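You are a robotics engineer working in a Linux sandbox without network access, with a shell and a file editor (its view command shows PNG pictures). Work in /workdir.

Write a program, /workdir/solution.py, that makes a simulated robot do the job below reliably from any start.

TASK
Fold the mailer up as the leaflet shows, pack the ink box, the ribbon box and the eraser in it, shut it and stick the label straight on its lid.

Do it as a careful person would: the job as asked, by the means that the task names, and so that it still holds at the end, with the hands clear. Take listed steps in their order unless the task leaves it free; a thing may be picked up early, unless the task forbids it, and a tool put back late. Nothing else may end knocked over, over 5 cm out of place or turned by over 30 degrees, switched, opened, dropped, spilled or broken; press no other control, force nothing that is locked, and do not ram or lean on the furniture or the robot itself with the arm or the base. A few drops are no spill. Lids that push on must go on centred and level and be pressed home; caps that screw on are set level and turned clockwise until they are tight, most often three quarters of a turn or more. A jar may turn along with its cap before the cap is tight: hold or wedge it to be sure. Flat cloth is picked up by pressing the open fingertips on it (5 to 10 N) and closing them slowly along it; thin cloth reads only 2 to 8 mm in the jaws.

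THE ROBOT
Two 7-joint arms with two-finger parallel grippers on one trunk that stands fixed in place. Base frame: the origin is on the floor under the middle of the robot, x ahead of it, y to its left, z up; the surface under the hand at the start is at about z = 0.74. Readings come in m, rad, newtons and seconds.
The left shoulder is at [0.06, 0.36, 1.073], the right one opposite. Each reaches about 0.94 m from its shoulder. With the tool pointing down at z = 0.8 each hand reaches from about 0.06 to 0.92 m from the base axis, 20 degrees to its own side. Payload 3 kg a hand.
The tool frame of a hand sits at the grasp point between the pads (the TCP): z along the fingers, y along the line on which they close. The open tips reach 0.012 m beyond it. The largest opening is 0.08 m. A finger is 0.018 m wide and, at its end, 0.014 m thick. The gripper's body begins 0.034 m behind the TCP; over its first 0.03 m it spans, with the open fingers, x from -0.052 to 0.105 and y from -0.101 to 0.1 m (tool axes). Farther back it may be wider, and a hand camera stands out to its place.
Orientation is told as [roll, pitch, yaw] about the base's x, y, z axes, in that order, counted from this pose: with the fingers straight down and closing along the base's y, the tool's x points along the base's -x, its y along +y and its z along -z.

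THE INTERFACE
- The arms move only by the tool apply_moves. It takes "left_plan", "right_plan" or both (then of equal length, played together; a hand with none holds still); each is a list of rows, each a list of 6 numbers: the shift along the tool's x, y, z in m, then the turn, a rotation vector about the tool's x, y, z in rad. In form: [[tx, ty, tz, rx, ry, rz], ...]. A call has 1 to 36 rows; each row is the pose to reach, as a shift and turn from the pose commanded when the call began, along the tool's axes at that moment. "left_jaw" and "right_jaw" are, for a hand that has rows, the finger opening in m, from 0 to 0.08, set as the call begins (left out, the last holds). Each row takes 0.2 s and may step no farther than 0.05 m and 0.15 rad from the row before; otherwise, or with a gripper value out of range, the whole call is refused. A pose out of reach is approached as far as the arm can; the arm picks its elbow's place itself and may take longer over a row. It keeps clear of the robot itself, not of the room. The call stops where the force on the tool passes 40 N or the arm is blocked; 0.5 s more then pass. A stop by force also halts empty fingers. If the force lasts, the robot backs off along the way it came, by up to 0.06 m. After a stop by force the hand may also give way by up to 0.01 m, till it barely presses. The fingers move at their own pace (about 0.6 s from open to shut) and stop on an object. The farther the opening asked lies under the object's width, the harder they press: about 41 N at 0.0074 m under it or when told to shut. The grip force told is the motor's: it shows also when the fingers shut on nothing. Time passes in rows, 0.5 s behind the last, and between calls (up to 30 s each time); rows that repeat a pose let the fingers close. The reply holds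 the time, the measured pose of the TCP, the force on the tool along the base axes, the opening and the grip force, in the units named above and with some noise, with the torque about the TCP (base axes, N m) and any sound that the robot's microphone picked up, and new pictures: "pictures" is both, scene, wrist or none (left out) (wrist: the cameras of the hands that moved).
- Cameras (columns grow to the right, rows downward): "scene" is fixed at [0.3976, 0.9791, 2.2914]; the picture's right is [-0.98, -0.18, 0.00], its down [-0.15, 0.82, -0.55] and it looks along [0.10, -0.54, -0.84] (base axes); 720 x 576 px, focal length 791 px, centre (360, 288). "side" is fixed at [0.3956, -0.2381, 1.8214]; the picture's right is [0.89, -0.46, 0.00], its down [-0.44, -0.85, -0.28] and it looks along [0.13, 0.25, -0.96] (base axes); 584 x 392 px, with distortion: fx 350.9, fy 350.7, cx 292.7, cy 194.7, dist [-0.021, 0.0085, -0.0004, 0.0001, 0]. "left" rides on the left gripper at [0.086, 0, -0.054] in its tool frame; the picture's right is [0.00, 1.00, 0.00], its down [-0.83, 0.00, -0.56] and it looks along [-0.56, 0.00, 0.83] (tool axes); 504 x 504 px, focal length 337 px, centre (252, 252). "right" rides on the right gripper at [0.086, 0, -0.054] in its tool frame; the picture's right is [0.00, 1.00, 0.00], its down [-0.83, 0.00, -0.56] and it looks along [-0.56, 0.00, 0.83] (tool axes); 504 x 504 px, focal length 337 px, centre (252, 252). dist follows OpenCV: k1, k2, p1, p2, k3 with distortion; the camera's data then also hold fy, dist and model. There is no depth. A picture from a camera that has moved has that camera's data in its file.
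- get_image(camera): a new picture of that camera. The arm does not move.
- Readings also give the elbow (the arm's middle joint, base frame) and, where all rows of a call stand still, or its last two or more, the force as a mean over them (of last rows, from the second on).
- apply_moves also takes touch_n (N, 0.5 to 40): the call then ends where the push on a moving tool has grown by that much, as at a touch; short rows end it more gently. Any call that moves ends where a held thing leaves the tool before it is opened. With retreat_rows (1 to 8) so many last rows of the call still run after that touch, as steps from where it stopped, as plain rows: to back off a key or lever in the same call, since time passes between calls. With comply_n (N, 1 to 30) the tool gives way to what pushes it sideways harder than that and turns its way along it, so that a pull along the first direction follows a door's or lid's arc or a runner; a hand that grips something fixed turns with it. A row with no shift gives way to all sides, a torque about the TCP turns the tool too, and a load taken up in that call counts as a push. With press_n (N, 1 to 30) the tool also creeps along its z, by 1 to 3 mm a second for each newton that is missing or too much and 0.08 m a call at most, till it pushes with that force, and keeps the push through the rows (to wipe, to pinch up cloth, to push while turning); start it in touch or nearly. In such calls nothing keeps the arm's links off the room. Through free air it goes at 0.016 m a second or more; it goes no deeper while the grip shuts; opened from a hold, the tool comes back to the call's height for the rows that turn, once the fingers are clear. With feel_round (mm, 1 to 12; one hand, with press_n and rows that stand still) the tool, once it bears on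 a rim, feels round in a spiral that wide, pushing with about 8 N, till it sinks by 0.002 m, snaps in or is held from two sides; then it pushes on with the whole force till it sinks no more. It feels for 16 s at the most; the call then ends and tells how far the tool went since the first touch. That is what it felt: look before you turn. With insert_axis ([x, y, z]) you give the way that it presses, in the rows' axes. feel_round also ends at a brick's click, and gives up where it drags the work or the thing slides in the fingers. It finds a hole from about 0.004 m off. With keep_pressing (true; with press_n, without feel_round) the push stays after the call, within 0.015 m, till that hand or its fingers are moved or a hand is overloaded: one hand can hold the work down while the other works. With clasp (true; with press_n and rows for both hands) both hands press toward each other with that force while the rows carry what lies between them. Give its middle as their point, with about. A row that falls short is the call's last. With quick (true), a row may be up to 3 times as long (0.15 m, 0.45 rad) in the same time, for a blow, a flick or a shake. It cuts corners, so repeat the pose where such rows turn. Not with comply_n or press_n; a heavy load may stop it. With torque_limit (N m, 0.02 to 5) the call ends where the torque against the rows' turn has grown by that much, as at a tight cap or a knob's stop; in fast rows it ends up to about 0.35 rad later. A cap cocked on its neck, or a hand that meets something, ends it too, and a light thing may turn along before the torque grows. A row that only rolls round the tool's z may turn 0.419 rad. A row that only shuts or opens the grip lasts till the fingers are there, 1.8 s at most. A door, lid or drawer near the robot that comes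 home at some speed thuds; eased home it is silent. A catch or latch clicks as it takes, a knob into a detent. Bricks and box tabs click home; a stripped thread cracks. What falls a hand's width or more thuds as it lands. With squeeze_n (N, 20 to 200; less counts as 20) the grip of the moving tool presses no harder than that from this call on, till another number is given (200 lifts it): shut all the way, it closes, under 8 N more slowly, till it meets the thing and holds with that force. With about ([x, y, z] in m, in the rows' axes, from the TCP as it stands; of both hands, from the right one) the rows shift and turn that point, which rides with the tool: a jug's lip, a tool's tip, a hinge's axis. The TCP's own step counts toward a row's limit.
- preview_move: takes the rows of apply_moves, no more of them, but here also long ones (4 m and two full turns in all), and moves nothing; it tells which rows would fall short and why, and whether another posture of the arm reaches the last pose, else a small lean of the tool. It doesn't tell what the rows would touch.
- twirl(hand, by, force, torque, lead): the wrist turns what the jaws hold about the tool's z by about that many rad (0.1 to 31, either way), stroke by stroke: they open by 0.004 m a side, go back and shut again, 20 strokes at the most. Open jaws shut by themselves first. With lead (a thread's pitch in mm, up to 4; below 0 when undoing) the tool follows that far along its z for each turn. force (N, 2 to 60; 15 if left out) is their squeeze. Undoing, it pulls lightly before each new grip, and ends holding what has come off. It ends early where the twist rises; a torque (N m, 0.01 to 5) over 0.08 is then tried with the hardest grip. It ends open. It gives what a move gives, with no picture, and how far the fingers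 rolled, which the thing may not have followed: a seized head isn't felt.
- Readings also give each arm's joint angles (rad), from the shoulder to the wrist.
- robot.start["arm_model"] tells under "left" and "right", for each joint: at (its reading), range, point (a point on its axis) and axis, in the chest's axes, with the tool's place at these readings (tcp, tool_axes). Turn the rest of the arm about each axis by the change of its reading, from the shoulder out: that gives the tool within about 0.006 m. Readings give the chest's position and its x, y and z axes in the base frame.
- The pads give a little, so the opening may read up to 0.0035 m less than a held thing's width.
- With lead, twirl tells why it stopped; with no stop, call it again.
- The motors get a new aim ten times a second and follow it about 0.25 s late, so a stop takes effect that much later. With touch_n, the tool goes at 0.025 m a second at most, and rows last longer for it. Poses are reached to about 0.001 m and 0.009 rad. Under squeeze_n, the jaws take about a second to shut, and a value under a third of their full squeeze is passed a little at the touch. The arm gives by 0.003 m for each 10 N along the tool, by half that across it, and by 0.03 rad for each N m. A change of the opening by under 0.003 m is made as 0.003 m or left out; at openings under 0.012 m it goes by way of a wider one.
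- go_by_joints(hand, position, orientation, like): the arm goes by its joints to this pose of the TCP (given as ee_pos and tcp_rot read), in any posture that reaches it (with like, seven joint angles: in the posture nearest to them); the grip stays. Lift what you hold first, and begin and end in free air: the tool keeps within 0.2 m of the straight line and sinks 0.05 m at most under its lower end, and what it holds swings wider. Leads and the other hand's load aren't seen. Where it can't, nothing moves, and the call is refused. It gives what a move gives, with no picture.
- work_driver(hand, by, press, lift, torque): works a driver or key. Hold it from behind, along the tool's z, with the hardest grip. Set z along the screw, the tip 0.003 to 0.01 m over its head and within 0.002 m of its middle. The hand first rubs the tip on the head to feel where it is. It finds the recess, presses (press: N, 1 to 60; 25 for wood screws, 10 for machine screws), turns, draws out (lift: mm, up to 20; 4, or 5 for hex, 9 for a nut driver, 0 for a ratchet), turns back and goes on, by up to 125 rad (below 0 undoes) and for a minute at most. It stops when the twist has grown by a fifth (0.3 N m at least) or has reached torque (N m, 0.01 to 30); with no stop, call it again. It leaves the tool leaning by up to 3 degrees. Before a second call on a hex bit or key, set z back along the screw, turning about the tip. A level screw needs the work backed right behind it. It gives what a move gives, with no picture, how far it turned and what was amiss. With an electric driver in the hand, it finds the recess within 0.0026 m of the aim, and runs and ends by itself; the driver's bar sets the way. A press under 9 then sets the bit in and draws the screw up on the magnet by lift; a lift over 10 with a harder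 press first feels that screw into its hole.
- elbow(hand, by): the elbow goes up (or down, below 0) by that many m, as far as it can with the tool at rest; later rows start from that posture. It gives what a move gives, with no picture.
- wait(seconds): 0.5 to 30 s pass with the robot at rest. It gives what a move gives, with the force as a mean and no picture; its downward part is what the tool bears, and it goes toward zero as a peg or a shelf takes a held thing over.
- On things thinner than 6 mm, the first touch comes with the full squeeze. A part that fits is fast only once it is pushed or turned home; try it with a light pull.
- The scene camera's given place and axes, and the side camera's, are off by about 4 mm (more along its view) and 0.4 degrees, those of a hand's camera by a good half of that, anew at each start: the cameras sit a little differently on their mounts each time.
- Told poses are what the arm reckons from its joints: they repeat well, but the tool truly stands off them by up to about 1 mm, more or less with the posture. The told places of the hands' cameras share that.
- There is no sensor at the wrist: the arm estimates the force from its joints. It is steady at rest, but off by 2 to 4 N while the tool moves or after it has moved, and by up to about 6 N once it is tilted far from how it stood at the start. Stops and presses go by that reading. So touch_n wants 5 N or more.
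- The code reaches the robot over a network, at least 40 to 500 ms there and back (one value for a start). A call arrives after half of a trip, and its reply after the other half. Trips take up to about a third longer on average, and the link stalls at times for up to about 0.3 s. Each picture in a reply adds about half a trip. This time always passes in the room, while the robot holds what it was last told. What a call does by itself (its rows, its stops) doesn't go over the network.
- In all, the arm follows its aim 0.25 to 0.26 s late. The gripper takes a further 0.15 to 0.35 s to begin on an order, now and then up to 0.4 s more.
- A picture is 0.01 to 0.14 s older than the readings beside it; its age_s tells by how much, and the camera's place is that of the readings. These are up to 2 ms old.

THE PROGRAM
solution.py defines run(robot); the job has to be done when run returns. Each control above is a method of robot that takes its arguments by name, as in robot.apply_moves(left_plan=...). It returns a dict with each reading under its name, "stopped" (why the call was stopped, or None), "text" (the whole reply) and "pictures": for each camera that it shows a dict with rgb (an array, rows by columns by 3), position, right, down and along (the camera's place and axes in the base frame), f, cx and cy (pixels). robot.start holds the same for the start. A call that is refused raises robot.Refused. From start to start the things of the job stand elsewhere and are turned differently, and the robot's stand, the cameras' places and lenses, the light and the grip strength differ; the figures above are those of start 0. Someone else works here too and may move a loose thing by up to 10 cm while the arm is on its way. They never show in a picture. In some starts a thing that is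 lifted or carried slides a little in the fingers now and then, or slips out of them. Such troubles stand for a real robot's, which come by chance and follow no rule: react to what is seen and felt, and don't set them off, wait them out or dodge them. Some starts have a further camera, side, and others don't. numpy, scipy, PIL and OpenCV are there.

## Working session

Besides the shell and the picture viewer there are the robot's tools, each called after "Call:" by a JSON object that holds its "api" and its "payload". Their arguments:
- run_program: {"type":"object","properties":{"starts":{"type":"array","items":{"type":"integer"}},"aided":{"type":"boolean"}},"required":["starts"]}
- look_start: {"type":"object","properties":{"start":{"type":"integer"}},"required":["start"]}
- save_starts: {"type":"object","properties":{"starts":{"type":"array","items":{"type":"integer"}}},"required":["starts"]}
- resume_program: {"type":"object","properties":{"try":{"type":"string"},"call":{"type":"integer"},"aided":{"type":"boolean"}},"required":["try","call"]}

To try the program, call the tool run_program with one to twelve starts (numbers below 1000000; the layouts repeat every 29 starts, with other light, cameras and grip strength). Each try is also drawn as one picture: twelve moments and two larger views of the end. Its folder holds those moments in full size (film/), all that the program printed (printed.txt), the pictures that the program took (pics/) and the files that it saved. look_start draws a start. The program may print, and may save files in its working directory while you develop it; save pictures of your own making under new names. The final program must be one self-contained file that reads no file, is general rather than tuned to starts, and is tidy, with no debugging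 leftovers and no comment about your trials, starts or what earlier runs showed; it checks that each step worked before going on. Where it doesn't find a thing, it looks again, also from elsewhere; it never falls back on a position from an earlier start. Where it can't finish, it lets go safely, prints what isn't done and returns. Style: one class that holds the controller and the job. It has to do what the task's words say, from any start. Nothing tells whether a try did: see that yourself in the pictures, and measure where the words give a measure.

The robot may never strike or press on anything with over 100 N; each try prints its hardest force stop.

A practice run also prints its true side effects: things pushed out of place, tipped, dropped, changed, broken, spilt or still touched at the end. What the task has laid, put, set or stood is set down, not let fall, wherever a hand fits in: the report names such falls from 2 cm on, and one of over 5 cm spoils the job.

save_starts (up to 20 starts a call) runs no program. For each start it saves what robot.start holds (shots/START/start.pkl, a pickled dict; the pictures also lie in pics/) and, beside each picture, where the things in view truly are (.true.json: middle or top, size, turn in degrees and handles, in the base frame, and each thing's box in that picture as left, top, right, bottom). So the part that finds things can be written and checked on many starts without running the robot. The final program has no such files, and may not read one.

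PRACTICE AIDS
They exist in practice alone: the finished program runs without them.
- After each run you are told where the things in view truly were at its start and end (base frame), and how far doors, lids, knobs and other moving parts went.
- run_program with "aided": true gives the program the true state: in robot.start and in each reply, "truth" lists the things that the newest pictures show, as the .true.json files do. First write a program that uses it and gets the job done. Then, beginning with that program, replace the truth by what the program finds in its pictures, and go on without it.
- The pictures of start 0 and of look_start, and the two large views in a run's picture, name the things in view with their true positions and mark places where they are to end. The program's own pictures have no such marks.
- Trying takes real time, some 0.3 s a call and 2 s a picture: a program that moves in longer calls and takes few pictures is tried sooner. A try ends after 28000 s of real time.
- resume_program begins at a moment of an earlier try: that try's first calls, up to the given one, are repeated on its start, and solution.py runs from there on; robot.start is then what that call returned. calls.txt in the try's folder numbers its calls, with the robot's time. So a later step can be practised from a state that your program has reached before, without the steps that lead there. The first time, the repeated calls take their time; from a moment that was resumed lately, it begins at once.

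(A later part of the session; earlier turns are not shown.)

Call:
{"api": "run_program", "payload": {"starts": [0,2,8,25,4,12], "aided": true}}

```text
start 0: the program ran to its end; ended at 1124 s after 538 calls; force stops 0; side effects: none; picture: runs/099_start0/film.png
truly, at the start (base frame, m): mailer middle [0.45, -0.005, 0.741], turned -80.0 degrees; ink box middle [0.532, 0.395, 0.749], turned -47.0 degrees; mailer inside top [0.454, -0.004, 0.743], turned -80.0 degrees; ribbon box middle [0.711, 0.155, 0.748], turned -104.0 degrees; eraser middle [0.529, -0.412, 0.748], turned 136.0 degrees; label middle [0.637, -0.274, 0.799], turned -115.0 degrees; label feeder middle [0.671, -0.29, 0.775], turned -115.0 degrees; mailer left lid wing middle [0.59, 0.123, 0.741], turned to 0.0 degrees (shut 90.0, open 0.0); mailer left back ear middle [0.509, 0.119, 0.741], turned to 0.0 degrees (shut 90.0, open 0.0); mailer right inner wall middle [0.481, -0.187, 0.741], turned to -0.0 degrees (shut 90.0, open 0.0); mailer tuck flap middle [0.68, 0.034, 0.741], turned to -0.0 degrees (shut 90.0, open 0.0); mailer lid middle [0.607, 0.021, 0.741], turned to -0.0 degrees (shut 90.0, open 0.0); mailer right back ear middle [0.546, -0.103, 0.741], turned to 0.0 degrees (shut 90.0, open 0.0); mailer right lid wing middle [0.624, -0.08, 0.741], turned to 0.0 degrees (shut 90.0, open 0.0); mailer right wall top middle [0.476, -0.157, 0.741], turned to -0.0 degrees (shut 90.0, open 0.0); mailer right outer wall middle [0.471, -0.125, 0.741], turned to -0.0 degrees (shut 90.0, open 0.0)
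truly, at the end (base frame, m): mailer middle [0.503, 0.067, 0.741], turned -86.0 degrees; ink box middle [0.501, 0.108, 0.752], turned 4.0 degrees; mailer inside top [0.507, 0.068, 0.743], turned -86.0 degrees; ribbon box middle [0.505, 0.023, 0.751], turned 3.0 degrees; eraser middle [0.506, 0.064, 0.751], turned -178.0 degrees; label middle [0.505, 0.048, 0.798], turned -86.0 degrees; mailer left wall top middle [0.497, 0.157, 0.799], turned to 87.4 degrees (shut 90.0, open 0.0); label feeder middle [0.671, -0.29, 0.775], turned -115.0 degrees; mailer left outer wall middle [0.497, 0.161, 0.77], turned to 89.5 degrees (shut 90.0, open 0.0); mailer left inner wall middle [0.498, 0.154, 0.771], turned to 91.8 degrees (shut 90.0, open 0.0); mailer left front ear middle [0.468, 0.156, 0.769], turned to 89.4 degrees (shut 90.0, open 0.0); mailer left back ear middle [0.526, 0.159, 0.768], turned to 89.4 degrees (shut 90.0, open 0.0); mailer left lid wing middle [0.499, 0.145, 0.776], turned to 103.3 degrees (shut 90.0, open 0.0); mailer lid middle [0.503, 0.067, 0.796], turned to 91.5 degrees (shut 90.0, open 0.0); mailer front wall middle [0.451, 0.064, 0.77], turned to 89.3 degrees (shut 90.0, open 0.0); mailer tuck flap middle [0.454, 0.064, 0.769], turned to 88.0 degrees (shut 90.0, open 0.0)
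truly, parts that move: mailer left lid wing turns from 90 (shut) to 0 (open) degrees: 0 at the start, 0 to 172 on the way, 103.3 at the end; mailer left back ear turns from 90 (shut) to 0 (open) degrees: 0 at the start, -0.8 to 147.3 on the way, 89.4 at the end; mailer right inner wall turns from 90 (shut) to 0 (open) degrees: -0 at the start, -0.1 to 154.5 on the way, 92.4 at the end; mailer tuck flap turns from 90 (shut) to 0 (open) degrees: -0 at the start, -2.5 to 111 on the way, 88 at the end; mailer lid turns from 90 (shut) to 0 (open) degrees: -0 at the start, -57.6 to 91.5 on the way, 91.5 at the end; mailer right back ear turns from 90 (shut) to 0 (open) degrees: 0 at the start, -0.8 to 144.7 on the way, 89.4 at the end; mailer right lid wing turns from 90 (shut) to 0 (open) degrees: 0 at the start, 0 to 172 on the way, 91.4 at the end; mailer right wall top turns from 90 (shut) to 0 (open) degrees: -0 at the start, -1.5 to 89.8 on the way, 86.8 at the end
trouble: the ribbon box was not caught
done

start 2: the program ran to its end; ended at 1380 s after 624 calls; force stops 0; side effects: none; picture: runs/099_start2/film.png
truly, at the start (base frame, m): mailer middle [0.476, 0.051, 0.741], turned 28.0 degrees; ink box middle [0.423, 0.411, 0.749], turned -11.0 degrees; mailer inside top [0.474, 0.054, 0.743], turned 28.0 degrees; ribbon box middle [0.545, 0.335, 0.748], turned 27.0 degrees; eraser middle [0.308, -0.22, 0.748], turned -180.0 degrees; label middle [0.375, -0.295, 0.799], turned -88.0 degrees; mailer right lid wing middle [0.491, 0.239, 0.741], turned to 0.0 degrees (shut 90.0, open 0.0); mailer tuck flap middle [0.365, 0.256, 0.741], turned to -0.0 degrees (shut 90.0, open 0.0); mailer lid middle [0.4, 0.19, 0.741], turned to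 -0.0 degrees (shut 90.0, open 0.0); mailer right back ear middle [0.537, 0.173, 0.741], turned to 0.0 degrees (shut 90.0, open 0.0); mailer back wall middle [0.438, 0.121, 0.741], turned to -0.0 degrees (shut 90.0, open 0.0); mailer left lid wing middle [0.31, 0.142, 0.741], turned to 0.0 degrees (shut 90.0, open 0.0); label feeder middle [0.413, -0.294, 0.775], turned -88.0 degrees; mailer front wall middle [0.514, -0.019, 0.741], turned to 0.0 degrees (shut 90.0, open 0.0); mailer right outer wall middle [0.583, 0.109, 0.741], turned to -0.0 degrees (shut 90.0, open 0.0); mailer right wall top middle [0.611, 0.124, 0.741], turned to -0.0 degrees (shut 90.0, open 0.0)
truly, at the end (base frame, m): mailer middle [0.366, 0.134, 0.741], turned -81.0 degrees; ink box middle [0.357, 0.17, 0.752], turned 14.0 degrees; mailer inside top [0.37, 0.134, 0.743], turned -81.0 degrees; ribbon box middle [0.376, 0.086, 0.751], turned 2.0 degrees; eraser middle [0.375, 0.128, 0.751], turned -173.0 degrees; label middle [0.375, -0.295, 0.799], turned -88.0 degrees; mailer left lid wing middle [0.351, 0.21, 0.811], turned to 103.1 degrees (shut 90.0, open 0.0); mailer right lid wing middle [0.376, 0.055, 0.811], turned to 96.2 degrees (shut 90.0, open 0.0); mailer left wall top middle [0.352, 0.223, 0.799], turned to 84.7 degrees (shut 90.0, open 0.0); mailer right wall top middle [0.38, 0.045, 0.799], turned to 85.3 degrees (shut 90.0, open 0.0); mailer tuck flap middle [0.311, 0.125, 0.851], turned to 45.7 degrees (shut 90.0, open 0.0); mailer lid middle [0.375, 0.135, 0.827], turned to 53.5 degrees (shut 90.0, open 0.0); mailer left outer wall middle [0.351, 0.226, 0.77], turned to 89.5 degrees (shut 90.0, open 0.0); mailer left inner wall middle [0.352, 0.219, 0.771], turned to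 94.6 degrees (shut 90.0, open 0.0); mailer left back ear middle [0.38, 0.227, 0.768], turned to 89.5 degrees (shut 90.0, open 0.0); mailer right back ear middle [0.408, 0.049, 0.768], turned to 89.5 degrees (shut 90.0, open 0.0)
truly, parts that move: mailer right lid wing turns from 90 (shut) to 0 (open) degrees: 0 at the start, 0 to 172 on the way, 96.2 at the end; mailer tuck flap turns from 90 (shut) to 0 (open) degrees: -0 at the start, -2.7 to 109.5 on the way, 45.7 at the end; mailer lid turns from 90 (shut) to 0 (open) degrees: -0 at the start, -58.2 to 87.1 on the way, 53.5 at the end; mailer right back ear turns from 90 (shut) to 0 (open) degrees: 0 at the start, -0.8 to 146.9 on the way, 89.5 at the end; mailer back wall turns from 90 (shut) to 0 (open) degrees: -0 at the start, -0 to 91.3 on the way, 91.3 at the end; mailer left lid wing turns from 90 (shut) to 0 (open) degrees: 0 at the start, 0 to 172 on the way, 103.1 at the end; mailer front wall turns from 90 (shut) to 0 (open) degrees: 0 at the start, 0 to 150.5 on the way, 90.9 at the end; mailer right outer wall turns from 90 (shut) to 0 (open) degrees: -0 at the start, -0.1 to 90.8 on the way, 89.5 at the end
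trouble: nothing was felt where the card should be
trouble: the step did not work
not done: shut lid, stick label

start 8: the program ran to its end; ended at 1158 s after 552 calls; force stops 0; side effects: none; picture: runs/099_start8/film.png
truly, at the start (base frame, m): mailer middle [0.499, -0.031, 0.741], turned 10.0 degrees; ink box middle [0.366, 0.261, 0.749], turned -153.0 degrees; mailer inside top [0.499, -0.027, 0.743], turned 10.0 degrees; ribbon box middle [0.604, 0.253, 0.748], turned 99.0 degrees; eraser middle [0.397, -0.195, 0.748], turned -88.0 degrees; label middle [0.631, -0.239, 0.799], turned -61.0 degrees; label feeder middle [0.664, -0.221, 0.775], turned -61.0 degrees; mailer front wall middle [0.513, -0.109, 0.741], turned to 0.0 degrees (shut 90.0, open 0.0); mailer right front ear middle [0.624, -0.089, 0.741], turned to -0.0 degrees (shut 90.0, open 0.0); mailer left front ear middle [0.402, -0.128, 0.741], turned to -0.0 degrees (shut 90.0, open 0.0); mailer tuck flap middle [0.459, 0.199, 0.741], turned to -0.0 degrees (shut 90.0, open 0.0); mailer right lid wing middle [0.573, 0.143, 0.741], turned to 0.0 degrees (shut 90.0, open 0.0); mailer lid middle [0.472, 0.125, 0.741], turned to -0.0 degrees (shut 90.0, open 0.0); mailer right outer wall middle [0.62, -0.01, 0.741], turned to -0.0 degrees (shut 90.0, open 0.0); mailer right back ear middle [0.597, 0.066, 0.741], turned to 0.0 degrees (shut 90.0, open 0.0); mailer left outer wall middle [0.379, -0.052, 0.741], turned to -0.0 degrees (shut 90.0, open 0.0)
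truly, at the end (base frame, m): mailer middle [0.468, 0.113, 0.741], turned -88.0 degrees; ink box middle [0.471, 0.155, 0.752], turned -177.0 degrees; mailer inside top [0.472, 0.113, 0.743], turned -88.0 degrees; eraser middle [0.472, 0.112, 0.751], turned -178.0 degrees; label middle [0.631, -0.239, 0.799], turned -61.0 degrees; mailer lid middle [0.469, 0.113, 0.796], turned to 91.5 degrees (shut 90.0, open 0.0); mailer right wall top middle [0.472, 0.023, 0.799], turned to 87.1 degrees (shut 90.0, open 0.0); mailer front wall middle [0.417, 0.111, 0.77], turned to 89.3 degrees (shut 90.0, open 0.0); mailer tuck flap middle [0.42, 0.111, 0.769], turned to 88.0 degrees (shut 90.0, open 0.0); mailer right lid wing middle [0.473, 0.031, 0.775], turned to 90.6 degrees (shut 90.0, open 0.0); mailer left wall top middle [0.465, 0.203, 0.799], turned to 88.0 degrees (shut 90.0, open 0.0); mailer right inner wall middle [0.472, 0.026, 0.771], turned to 92.2 degrees (shut 90.0, open 0.0); mailer back wall middle [0.519, 0.115, 0.77], turned to 91.1 degrees (shut 90.0, open 0.0); mailer right front ear middle [0.443, 0.022, 0.769], turned to 89.4 degrees (shut 90.0, open 0.0); mailer right outer wall middle [0.472, 0.019, 0.77], turned to 89.5 degrees (shut 90.0, open 0.0); mailer left lid wing middle [0.466, 0.19, 0.776], turned to 103.3 degrees (shut 90.0, open 0.0)
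truly, parts that move: mailer front wall turns from 90 (shut) to 0 (open) degrees: 0 at the start, 0 to 150.3 on the way, 89.3 at the end; mailer right front ear turns from 90 (shut) to 0 (open) degrees: -0 at the start, -31.9 to 146.4 on the way, 89.4 at the end; mailer left front ear turns from 90 (shut) to 0 (open) degrees: -0 at the start, -31.9 to 143.5 on the way, 89.4 at the end; mailer tuck flap turns from 90 (shut) to 0 (open) degrees: -0 at the start, -2.6 to 111.5 on the way, 88 at the end; mailer right lid wing turns from 90 (shut) to 0 (open) degrees: 0 at the start, -0.1 to 172 on the way, 90.6 at the end; mailer lid turns from 90 (shut) to 0 (open) degrees: -0 at the start, -57.5 to 91.5 on the way, 91.5 at the end; mailer right outer wall turns from 90 (shut) to 0 (open) degrees: -0 at the start, -0.3 to 90.4 on the way, 89.5 at the end; mailer right back ear turns from 90 (shut) to 0 (open) degrees: 0 at the start, -1.2 to 144.9 on the way, 89.4 at the end
trouble: a pose is out of reach
trouble: a pose is out of reach
trouble: a pose is out of reach
trouble: a pose is out of reach
trouble: the step did not work
not done: stick label

start 25: the program ran to its end; ended at 1194 s after 589 calls; force stops 1, the hardest at 40 N; side effects: none; picture: runs/099_start25/film.png
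truly, at the start (base frame, m): mailer middle [0.55, -0.055, 0.741], turned 163.0 degrees; ink box middle [0.445, 0.159, 0.749], turned -66.0 degrees; mailer inside top [0.549, -0.059, 0.743], turned 163.0 degrees; ribbon box middle [0.535, 0.203, 0.748], turned 79.0 degrees; eraser middle [0.4, -0.314, 0.748], turned 125.0 degrees; label middle [0.593, -0.371, 0.799], turned -55.0 degrees; mailer tuck flap middle [0.481, -0.277, 0.741], turned to -0.0 degrees (shut 90.0, open 0.0); mailer lid middle [0.503, -0.206, 0.741], turned to -0.0 degrees (shut 90.0, open 0.0); mailer right lid wing middle [0.405, -0.176, 0.741], turned to 0.0 degrees (shut 90.0, open 0.0); label feeder middle [0.623, -0.349, 0.775], turned -55.0 degrees; mailer left lid wing middle [0.601, -0.237, 0.741], turned to 0.0 degrees (shut 90.0, open 0.0); mailer back wall middle [0.526, -0.131, 0.741], turned to -0.0 degrees (shut 90.0, open 0.0); mailer right back ear middle [0.42, -0.096, 0.741], turned to 0.0 degrees (shut 90.0, open 0.0); mailer left back ear middle [0.634, -0.163, 0.741], turned to 0.0 degrees (shut 90.0, open 0.0); mailer front wall middle [0.574, 0.021, 0.741], turned to 0.0 degrees (shut 90.0, open 0.0); mailer left front ear middle [0.681, -0.013, 0.741], turned to -0.0 degrees (shut 90.0, open 0.0)
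truly, at the end (base frame, m): mailer middle [0.486, 0.036, 0.741], turned -86.0 degrees; ink box middle [0.485, 0.074, 0.752], turned 4.0 degrees; mailer inside top [0.49, 0.036, 0.743], turned -86.0 degrees; ribbon box middle [0.485, -0.009, 0.751], turned -176.0 degrees; label middle [0.489, 0.014, 0.798], turned -85.0 degrees; label feeder middle [0.623, -0.35, 0.775], turned -55.0 degrees; mailer left wall top middle [0.479, 0.126, 0.799], turned to 86.9 degrees (shut 90.0, open 0.0); mailer left outer wall middle [0.479, 0.129, 0.77], turned to 89.5 degrees (shut 90.0, open 0.0); mailer left back ear middle [0.507, 0.128, 0.768], turned to 89.4 degrees (shut 90.0, open 0.0); mailer left inner wall middle [0.479, 0.122, 0.771], turned to 92.3 degrees (shut 90.0, open 0.0); mailer left front ear middle [0.45, 0.124, 0.769], turned to 89.4 degrees (shut 90.0, open 0.0); mailer left lid wing middle [0.481, 0.113, 0.776], turned to 103.2 degrees (shut 90.0, open 0.0); mailer right wall top middle [0.492, -0.054, 0.799], turned to 87.0 degrees (shut 90.0, open 0.0); mailer right outer wall middle [0.493, -0.057, 0.77], turned to 89.5 degrees (shut 90.0, open 0.0); mailer lid middle [0.486, 0.036, 0.796], turned to 91.5 degrees (shut 90.0, open 0.0); mailer right front ear middle [0.463, -0.056, 0.769], turned to 89.4 degrees (shut 90.0, open 0.0)
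truly, parts that move: mailer tuck flap turns from 90 (shut) to 0 (open) degrees: -0 at the start, -2.5 to 109.3 on the way, 88 at the end; mailer lid turns from 90 (shut) to 0 (open) degrees: -0 at the start, -57.8 to 91.5 on the way, 91.5 at the end; mailer right lid wing turns from 90 (shut) to 0 (open) degrees: 0 at the start, -0.9 to 172 on the way, 92.2 at the end; mailer left lid wing turns from 90 (shut) to 0 (open) degrees: 0 at the start, 0 to 172 on the way, 103.2 at the end; mailer back wall turns from 90 (shut) to 0 (open) degrees: -0 at the start, -0 to 91.2 on the way, 91.2 at the end; mailer right back ear turns from 90 (shut) to 0 (open) degrees: 0 at the start, -0.7 to 144.4 on the way, 89.4 at the end; mailer left back ear turns from 90 (shut) to 0 (open) degrees: 0 at the start, -0.7 to 146.9 on the way, 89.4 at the end; mailer front wall turns from 90 (shut) to 0 (open) degrees: 0 at the start, 0 to 150.4 on the way, 89.3 at the end
done

start 4: the program ran to its end; ended at 1289 s after 612 calls; force stops 0; side effects: none; picture: runs/099_start4/film.png
truly, at the start (base frame, m): mailer middle [0.413, -0.049, 0.741], turned 19.0 degrees; ink box middle [0.361, 0.313, 0.749], turned -81.0 degrees; mailer inside top [0.412, -0.045, 0.743], turned 19.0 degrees; ribbon box middle [0.539, 0.192, 0.748], turned 159.0 degrees; eraser middle [0.341, -0.247, 0.748], turned -28.0 degrees; label middle [0.38, -0.369, 0.799], turned -82.0 degrees; label feeder middle [0.417, -0.364, 0.775], turned -82.0 degrees; mailer right lid wing middle [0.458, 0.135, 0.741], turned to 0.0 degrees (shut 90.0, open 0.0); mailer right back ear middle [0.494, 0.062, 0.741], turned to 0.0 degrees (shut 90.0, open 0.0); mailer right inner wall middle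 [0.588, 0.012, 0.741], turned to -0.0 degrees (shut 90.0, open 0.0); mailer right wall top middle [0.559, 0.002, 0.741], turned to -0.0 degrees (shut 90.0, open 0.0); mailer right outer wall middle [0.529, -0.009, 0.741], turned to -0.0 degrees (shut 90.0, open 0.0); mailer front wall middle [0.44, -0.124, 0.741], turned to 0.0 degrees (shut 90.0, open 0.0); mailer right front ear middle [0.545, -0.086, 0.741], turned to -0.0 degrees (shut 90.0, open 0.0); mailer lid middle [0.361, 0.101, 0.741], turned to -0.0 degrees (shut 90.0, open 0.0); mailer tuck flap middle [0.337, 0.171, 0.741], turned to -0.0 degrees (shut 90.0, open 0.0)
truly, at the end (base frame, m): mailer middle [0.383, 0.022, 0.741], turned -86.0 degrees; ink box middle [0.385, 0.063, 0.752], turned 4.0 degrees; mailer inside top [0.387, 0.023, 0.743], turned -86.0 degrees; ribbon box middle [0.389, -0.022, 0.751], turned -177.0 degrees; eraser middle [0.385, 0.018, 0.751], turned 4.0 degrees; label middle [0.38, -0.369, 0.799], turned -82.0 degrees; mailer lid middle [0.384, 0.022, 0.796], turned to 91.5 degrees (shut 90.0, open 0.0); mailer right wall top middle [0.389, -0.068, 0.799], turned to 88.0 degrees (shut 90.0, open 0.0); mailer front wall middle [0.331, 0.019, 0.77], turned to 89.3 degrees (shut 90.0, open 0.0); mailer tuck flap middle [0.334, 0.019, 0.769], turned to 88.0 degrees (shut 90.0, open 0.0); mailer right lid wing middle [0.39, -0.06, 0.775], turned to 88.9 degrees (shut 90.0, open 0.0); mailer left wall top middle [0.377, 0.112, 0.799], turned to 87.8 degrees (shut 90.0, open 0.0); mailer right inner wall middle [0.389, -0.064, 0.771], turned to 91.3 degrees (shut 90.0, open 0.0); mailer back wall middle [0.434, 0.026, 0.77], turned to 91.1 degrees (shut 90.0, open 0.0); mailer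 right front ear middle [0.36, -0.069, 0.769], turned to 89.4 degrees (shut 90.0, open 0.0); mailer right outer wall middle [0.389, -0.071, 0.77], turned to 89.5 degrees (shut 90.0, open 0.0)
truly, parts that move: mailer right lid wing turns from 90 (shut) to 0 (open) degrees: 0 at the start, -0.5 to 168.8 on the way, 88.9 at the end; mailer right back ear turns from 90 (shut) to 0 (open) degrees: 0 at the start, -1.5 to 148.2 on the way, 89.4 at the end; mailer right inner wall turns from 90 (shut) to 0 (open) degrees: -0 at the start, -0.1 to 154.5 on the way, 91.3 at the end; mailer right wall top turns from 90 (shut) to 0 (open) degrees: -0 at the start, -1.5 to 90.5 on the way, 88 at the end; mailer right outer wall turns from 90 (shut) to 0 (open) degrees: -0 at the start, -0 to 90.5 on the way, 89.5 at the end; mailer front wall turns from 90 (shut) to 0 (open) degrees: 0 at the start, 0 to 150.7 on the way, 89.3 at the end; mailer right front ear turns from 90 (shut) to 0 (open) degrees: -0 at the start, -33.4 to 144.3 on the way, 89.4 at the end; mailer lid turns from 90 (shut) to 0 (open) degrees: -0 at the start, -58.6 to 91.5 on the way, 91.5 at the end
trouble: a pose is out of reach
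trouble: a pose is out of reach
trouble: a pose is out of reach
trouble: a pose is out of reach
trouble: the step did not work
not done: stick label

start 12: the program ran to its end; ended at 337 s after 181 calls; force stops 0; side effects: none; picture: runs/099_start12/film.png
truly, at the start (base frame, m): mailer middle [0.553, 0.06, 0.741], turned 76.0 degrees; ink box middle [0.443, 0.409, 0.749], turned 161.0 degrees; mailer inside top [0.549, 0.061, 0.743], turned 76.0 degrees; ribbon box middle [0.489, 0.311, 0.748], turned -142.0 degrees; eraser middle [0.404, -0.229, 0.748], turned -19.0 degrees; label middle [0.5, -0.293, 0.799], turned -63.0 degrees; label feeder middle [0.533, -0.276, 0.775], turned -63.0 degrees; mailer left front ear middle [0.602, -0.068, 0.741], turned to -0.0 degrees (shut 90.0, open 0.0); mailer right lid wing middle [0.423, 0.198, 0.741], turned to 0.0 degrees (shut 90.0, open 0.0); mailer right back ear middle [0.504, 0.188, 0.741], turned to 0.0 degrees (shut 90.0, open 0.0); mailer left inner wall middle [0.508, -0.119, 0.741], turned to -0.0 degrees (shut 90.0, open 0.0); mailer left wall top middle [0.516, -0.089, 0.741], turned to -0.0 degrees (shut 90.0, open 0.0); mailer left outer wall middle [0.523, -0.058, 0.741], turned to -0.0 degrees (shut 90.0, open 0.0); mailer right wall top middle [0.59, 0.209, 0.741], turned to -0.0 degrees (shut 90.0, open 0.0); mailer right outer wall middle [0.582, 0.178, 0.741], turned to -0.0 degrees (shut 90.0, open 0.0); mailer right inner wall middle [0.597, 0.239, 0.741], turned to -0.0 degrees (shut 90.0, open 0.0)
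truly, at the end (base frame, m): mailer middle [0.498, 0.026, 0.742], turned -12.0 degrees; ink box middle [0.443, 0.409, 0.749], turned 161.0 degrees; mailer inside top [0.499, 0.03, 0.743], turned -12.0 degrees; ribbon box middle [0.563, 0.382, 0.748], turned -142.0 degrees; eraser middle [0.404, -0.229, 0.748], turned -19.0 degrees; label middle [0.5, -0.293, 0.799], turned -63.0 degrees; mailer left back ear middle [0.404, 0.125, 0.742], turned to 0.0 degrees (shut 90.0, open 0.0); mailer right front ear middle [0.592, -0.074, 0.742], turned to 0.0 degrees (shut 90.0, open 0.0); mailer right wall top middle [0.649, -0.005, 0.742], turned to 0.1 degrees (shut 90.0, open 0.0); mailer left wall top middle [0.347, 0.056, 0.742], turned to 0.1 degrees (shut 90.0, open 0.0); mailer right inner wall middle [0.679, -0.011, 0.742], turned to 0.0 degrees (shut 90.0, open 0.0); mailer left inner wall middle [0.317, 0.063, 0.742], turned to 0.0 degrees (shut 90.0, open 0.0); mailer left outer wall middle [0.378, 0.05, 0.742], turned to -0.0 degrees (shut 90.0, open 0.0); mailer right outer wall middle [0.618, 0.001, 0.742], turned to -0.0 degrees (shut 90.0, open 0.0); mailer left lid wing middle [0.429, 0.202, 0.742], turned to 0.0 degrees (shut 90.0, open 0.0); mailer back wall middle [0.514, 0.104, 0.742], turned to -0.0 degrees (shut 90.0, open 0.0)
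truly, parts that move: mailer left front ear turns from 90 (shut) to 0 (open) degrees: -0 at the start, -0 to -0 on the way, -0 at the end; mailer right lid wing turns from 90 (shut) to 0 (open) degrees: 0 at the start, 0 to 0 on the way, 0 at the end; mailer right back ear turns from 90 (shut) to 0 (open) degrees: 0 at the start, 0 to 0.3 on the way, 0 at the end; mailer left inner wall turns from 90 (shut) to 0 (open) degrees: -0 at the start, -0 to -0 on the way, 0 at the end; mailer left wall top turns from 90 (shut) to 0 (open) degrees: -0 at the start, -0 to 0.1 on the way, 0.1 at the end; mailer left outer wall turns from 90 (shut) to 0 (open) degrees: -0 at the start, -0 to -0 on the way, -0 at the end; mailer right wall top turns from 90 (shut) to 0 (open) degrees: -0 at the start, -0 to 0.1 on the way, 0.1 at the end; mailer right outer wall turns from 90 (shut) to 0 (open) degrees: -0 at the start, -0 to -0 on the way, -0 at the end
trouble: the blank could not be brought to a clear place
not done: prepare, raise walls, turn ears in, roll sides, pack items, shut lid, stick label
```

```bash
cd /workdir; ls; wc -l src/*; ls runs | tail -20
```

```text
__pycache__
dev
pics
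runs
shots
solution.py
src
start0
tmp
  151 src/a_head.py
  146 src/b_motion.py
  207 src/c_vision.py
  307 src/d_table.py
  350 src/e_fold.py
  143 src/f_finish.py
  146 src/f_label.py
   64 src/g_job.py
 1514 total
088_start16
089_start16
090_start16
091_start16
092_start16
093_start16
094_start16
095_start0
095_start2
095_start25
095_start8
096_start16
097_start16
098_start16
099_start0
099_start12
099_start2
099_start25
099_start4
099_start8
```

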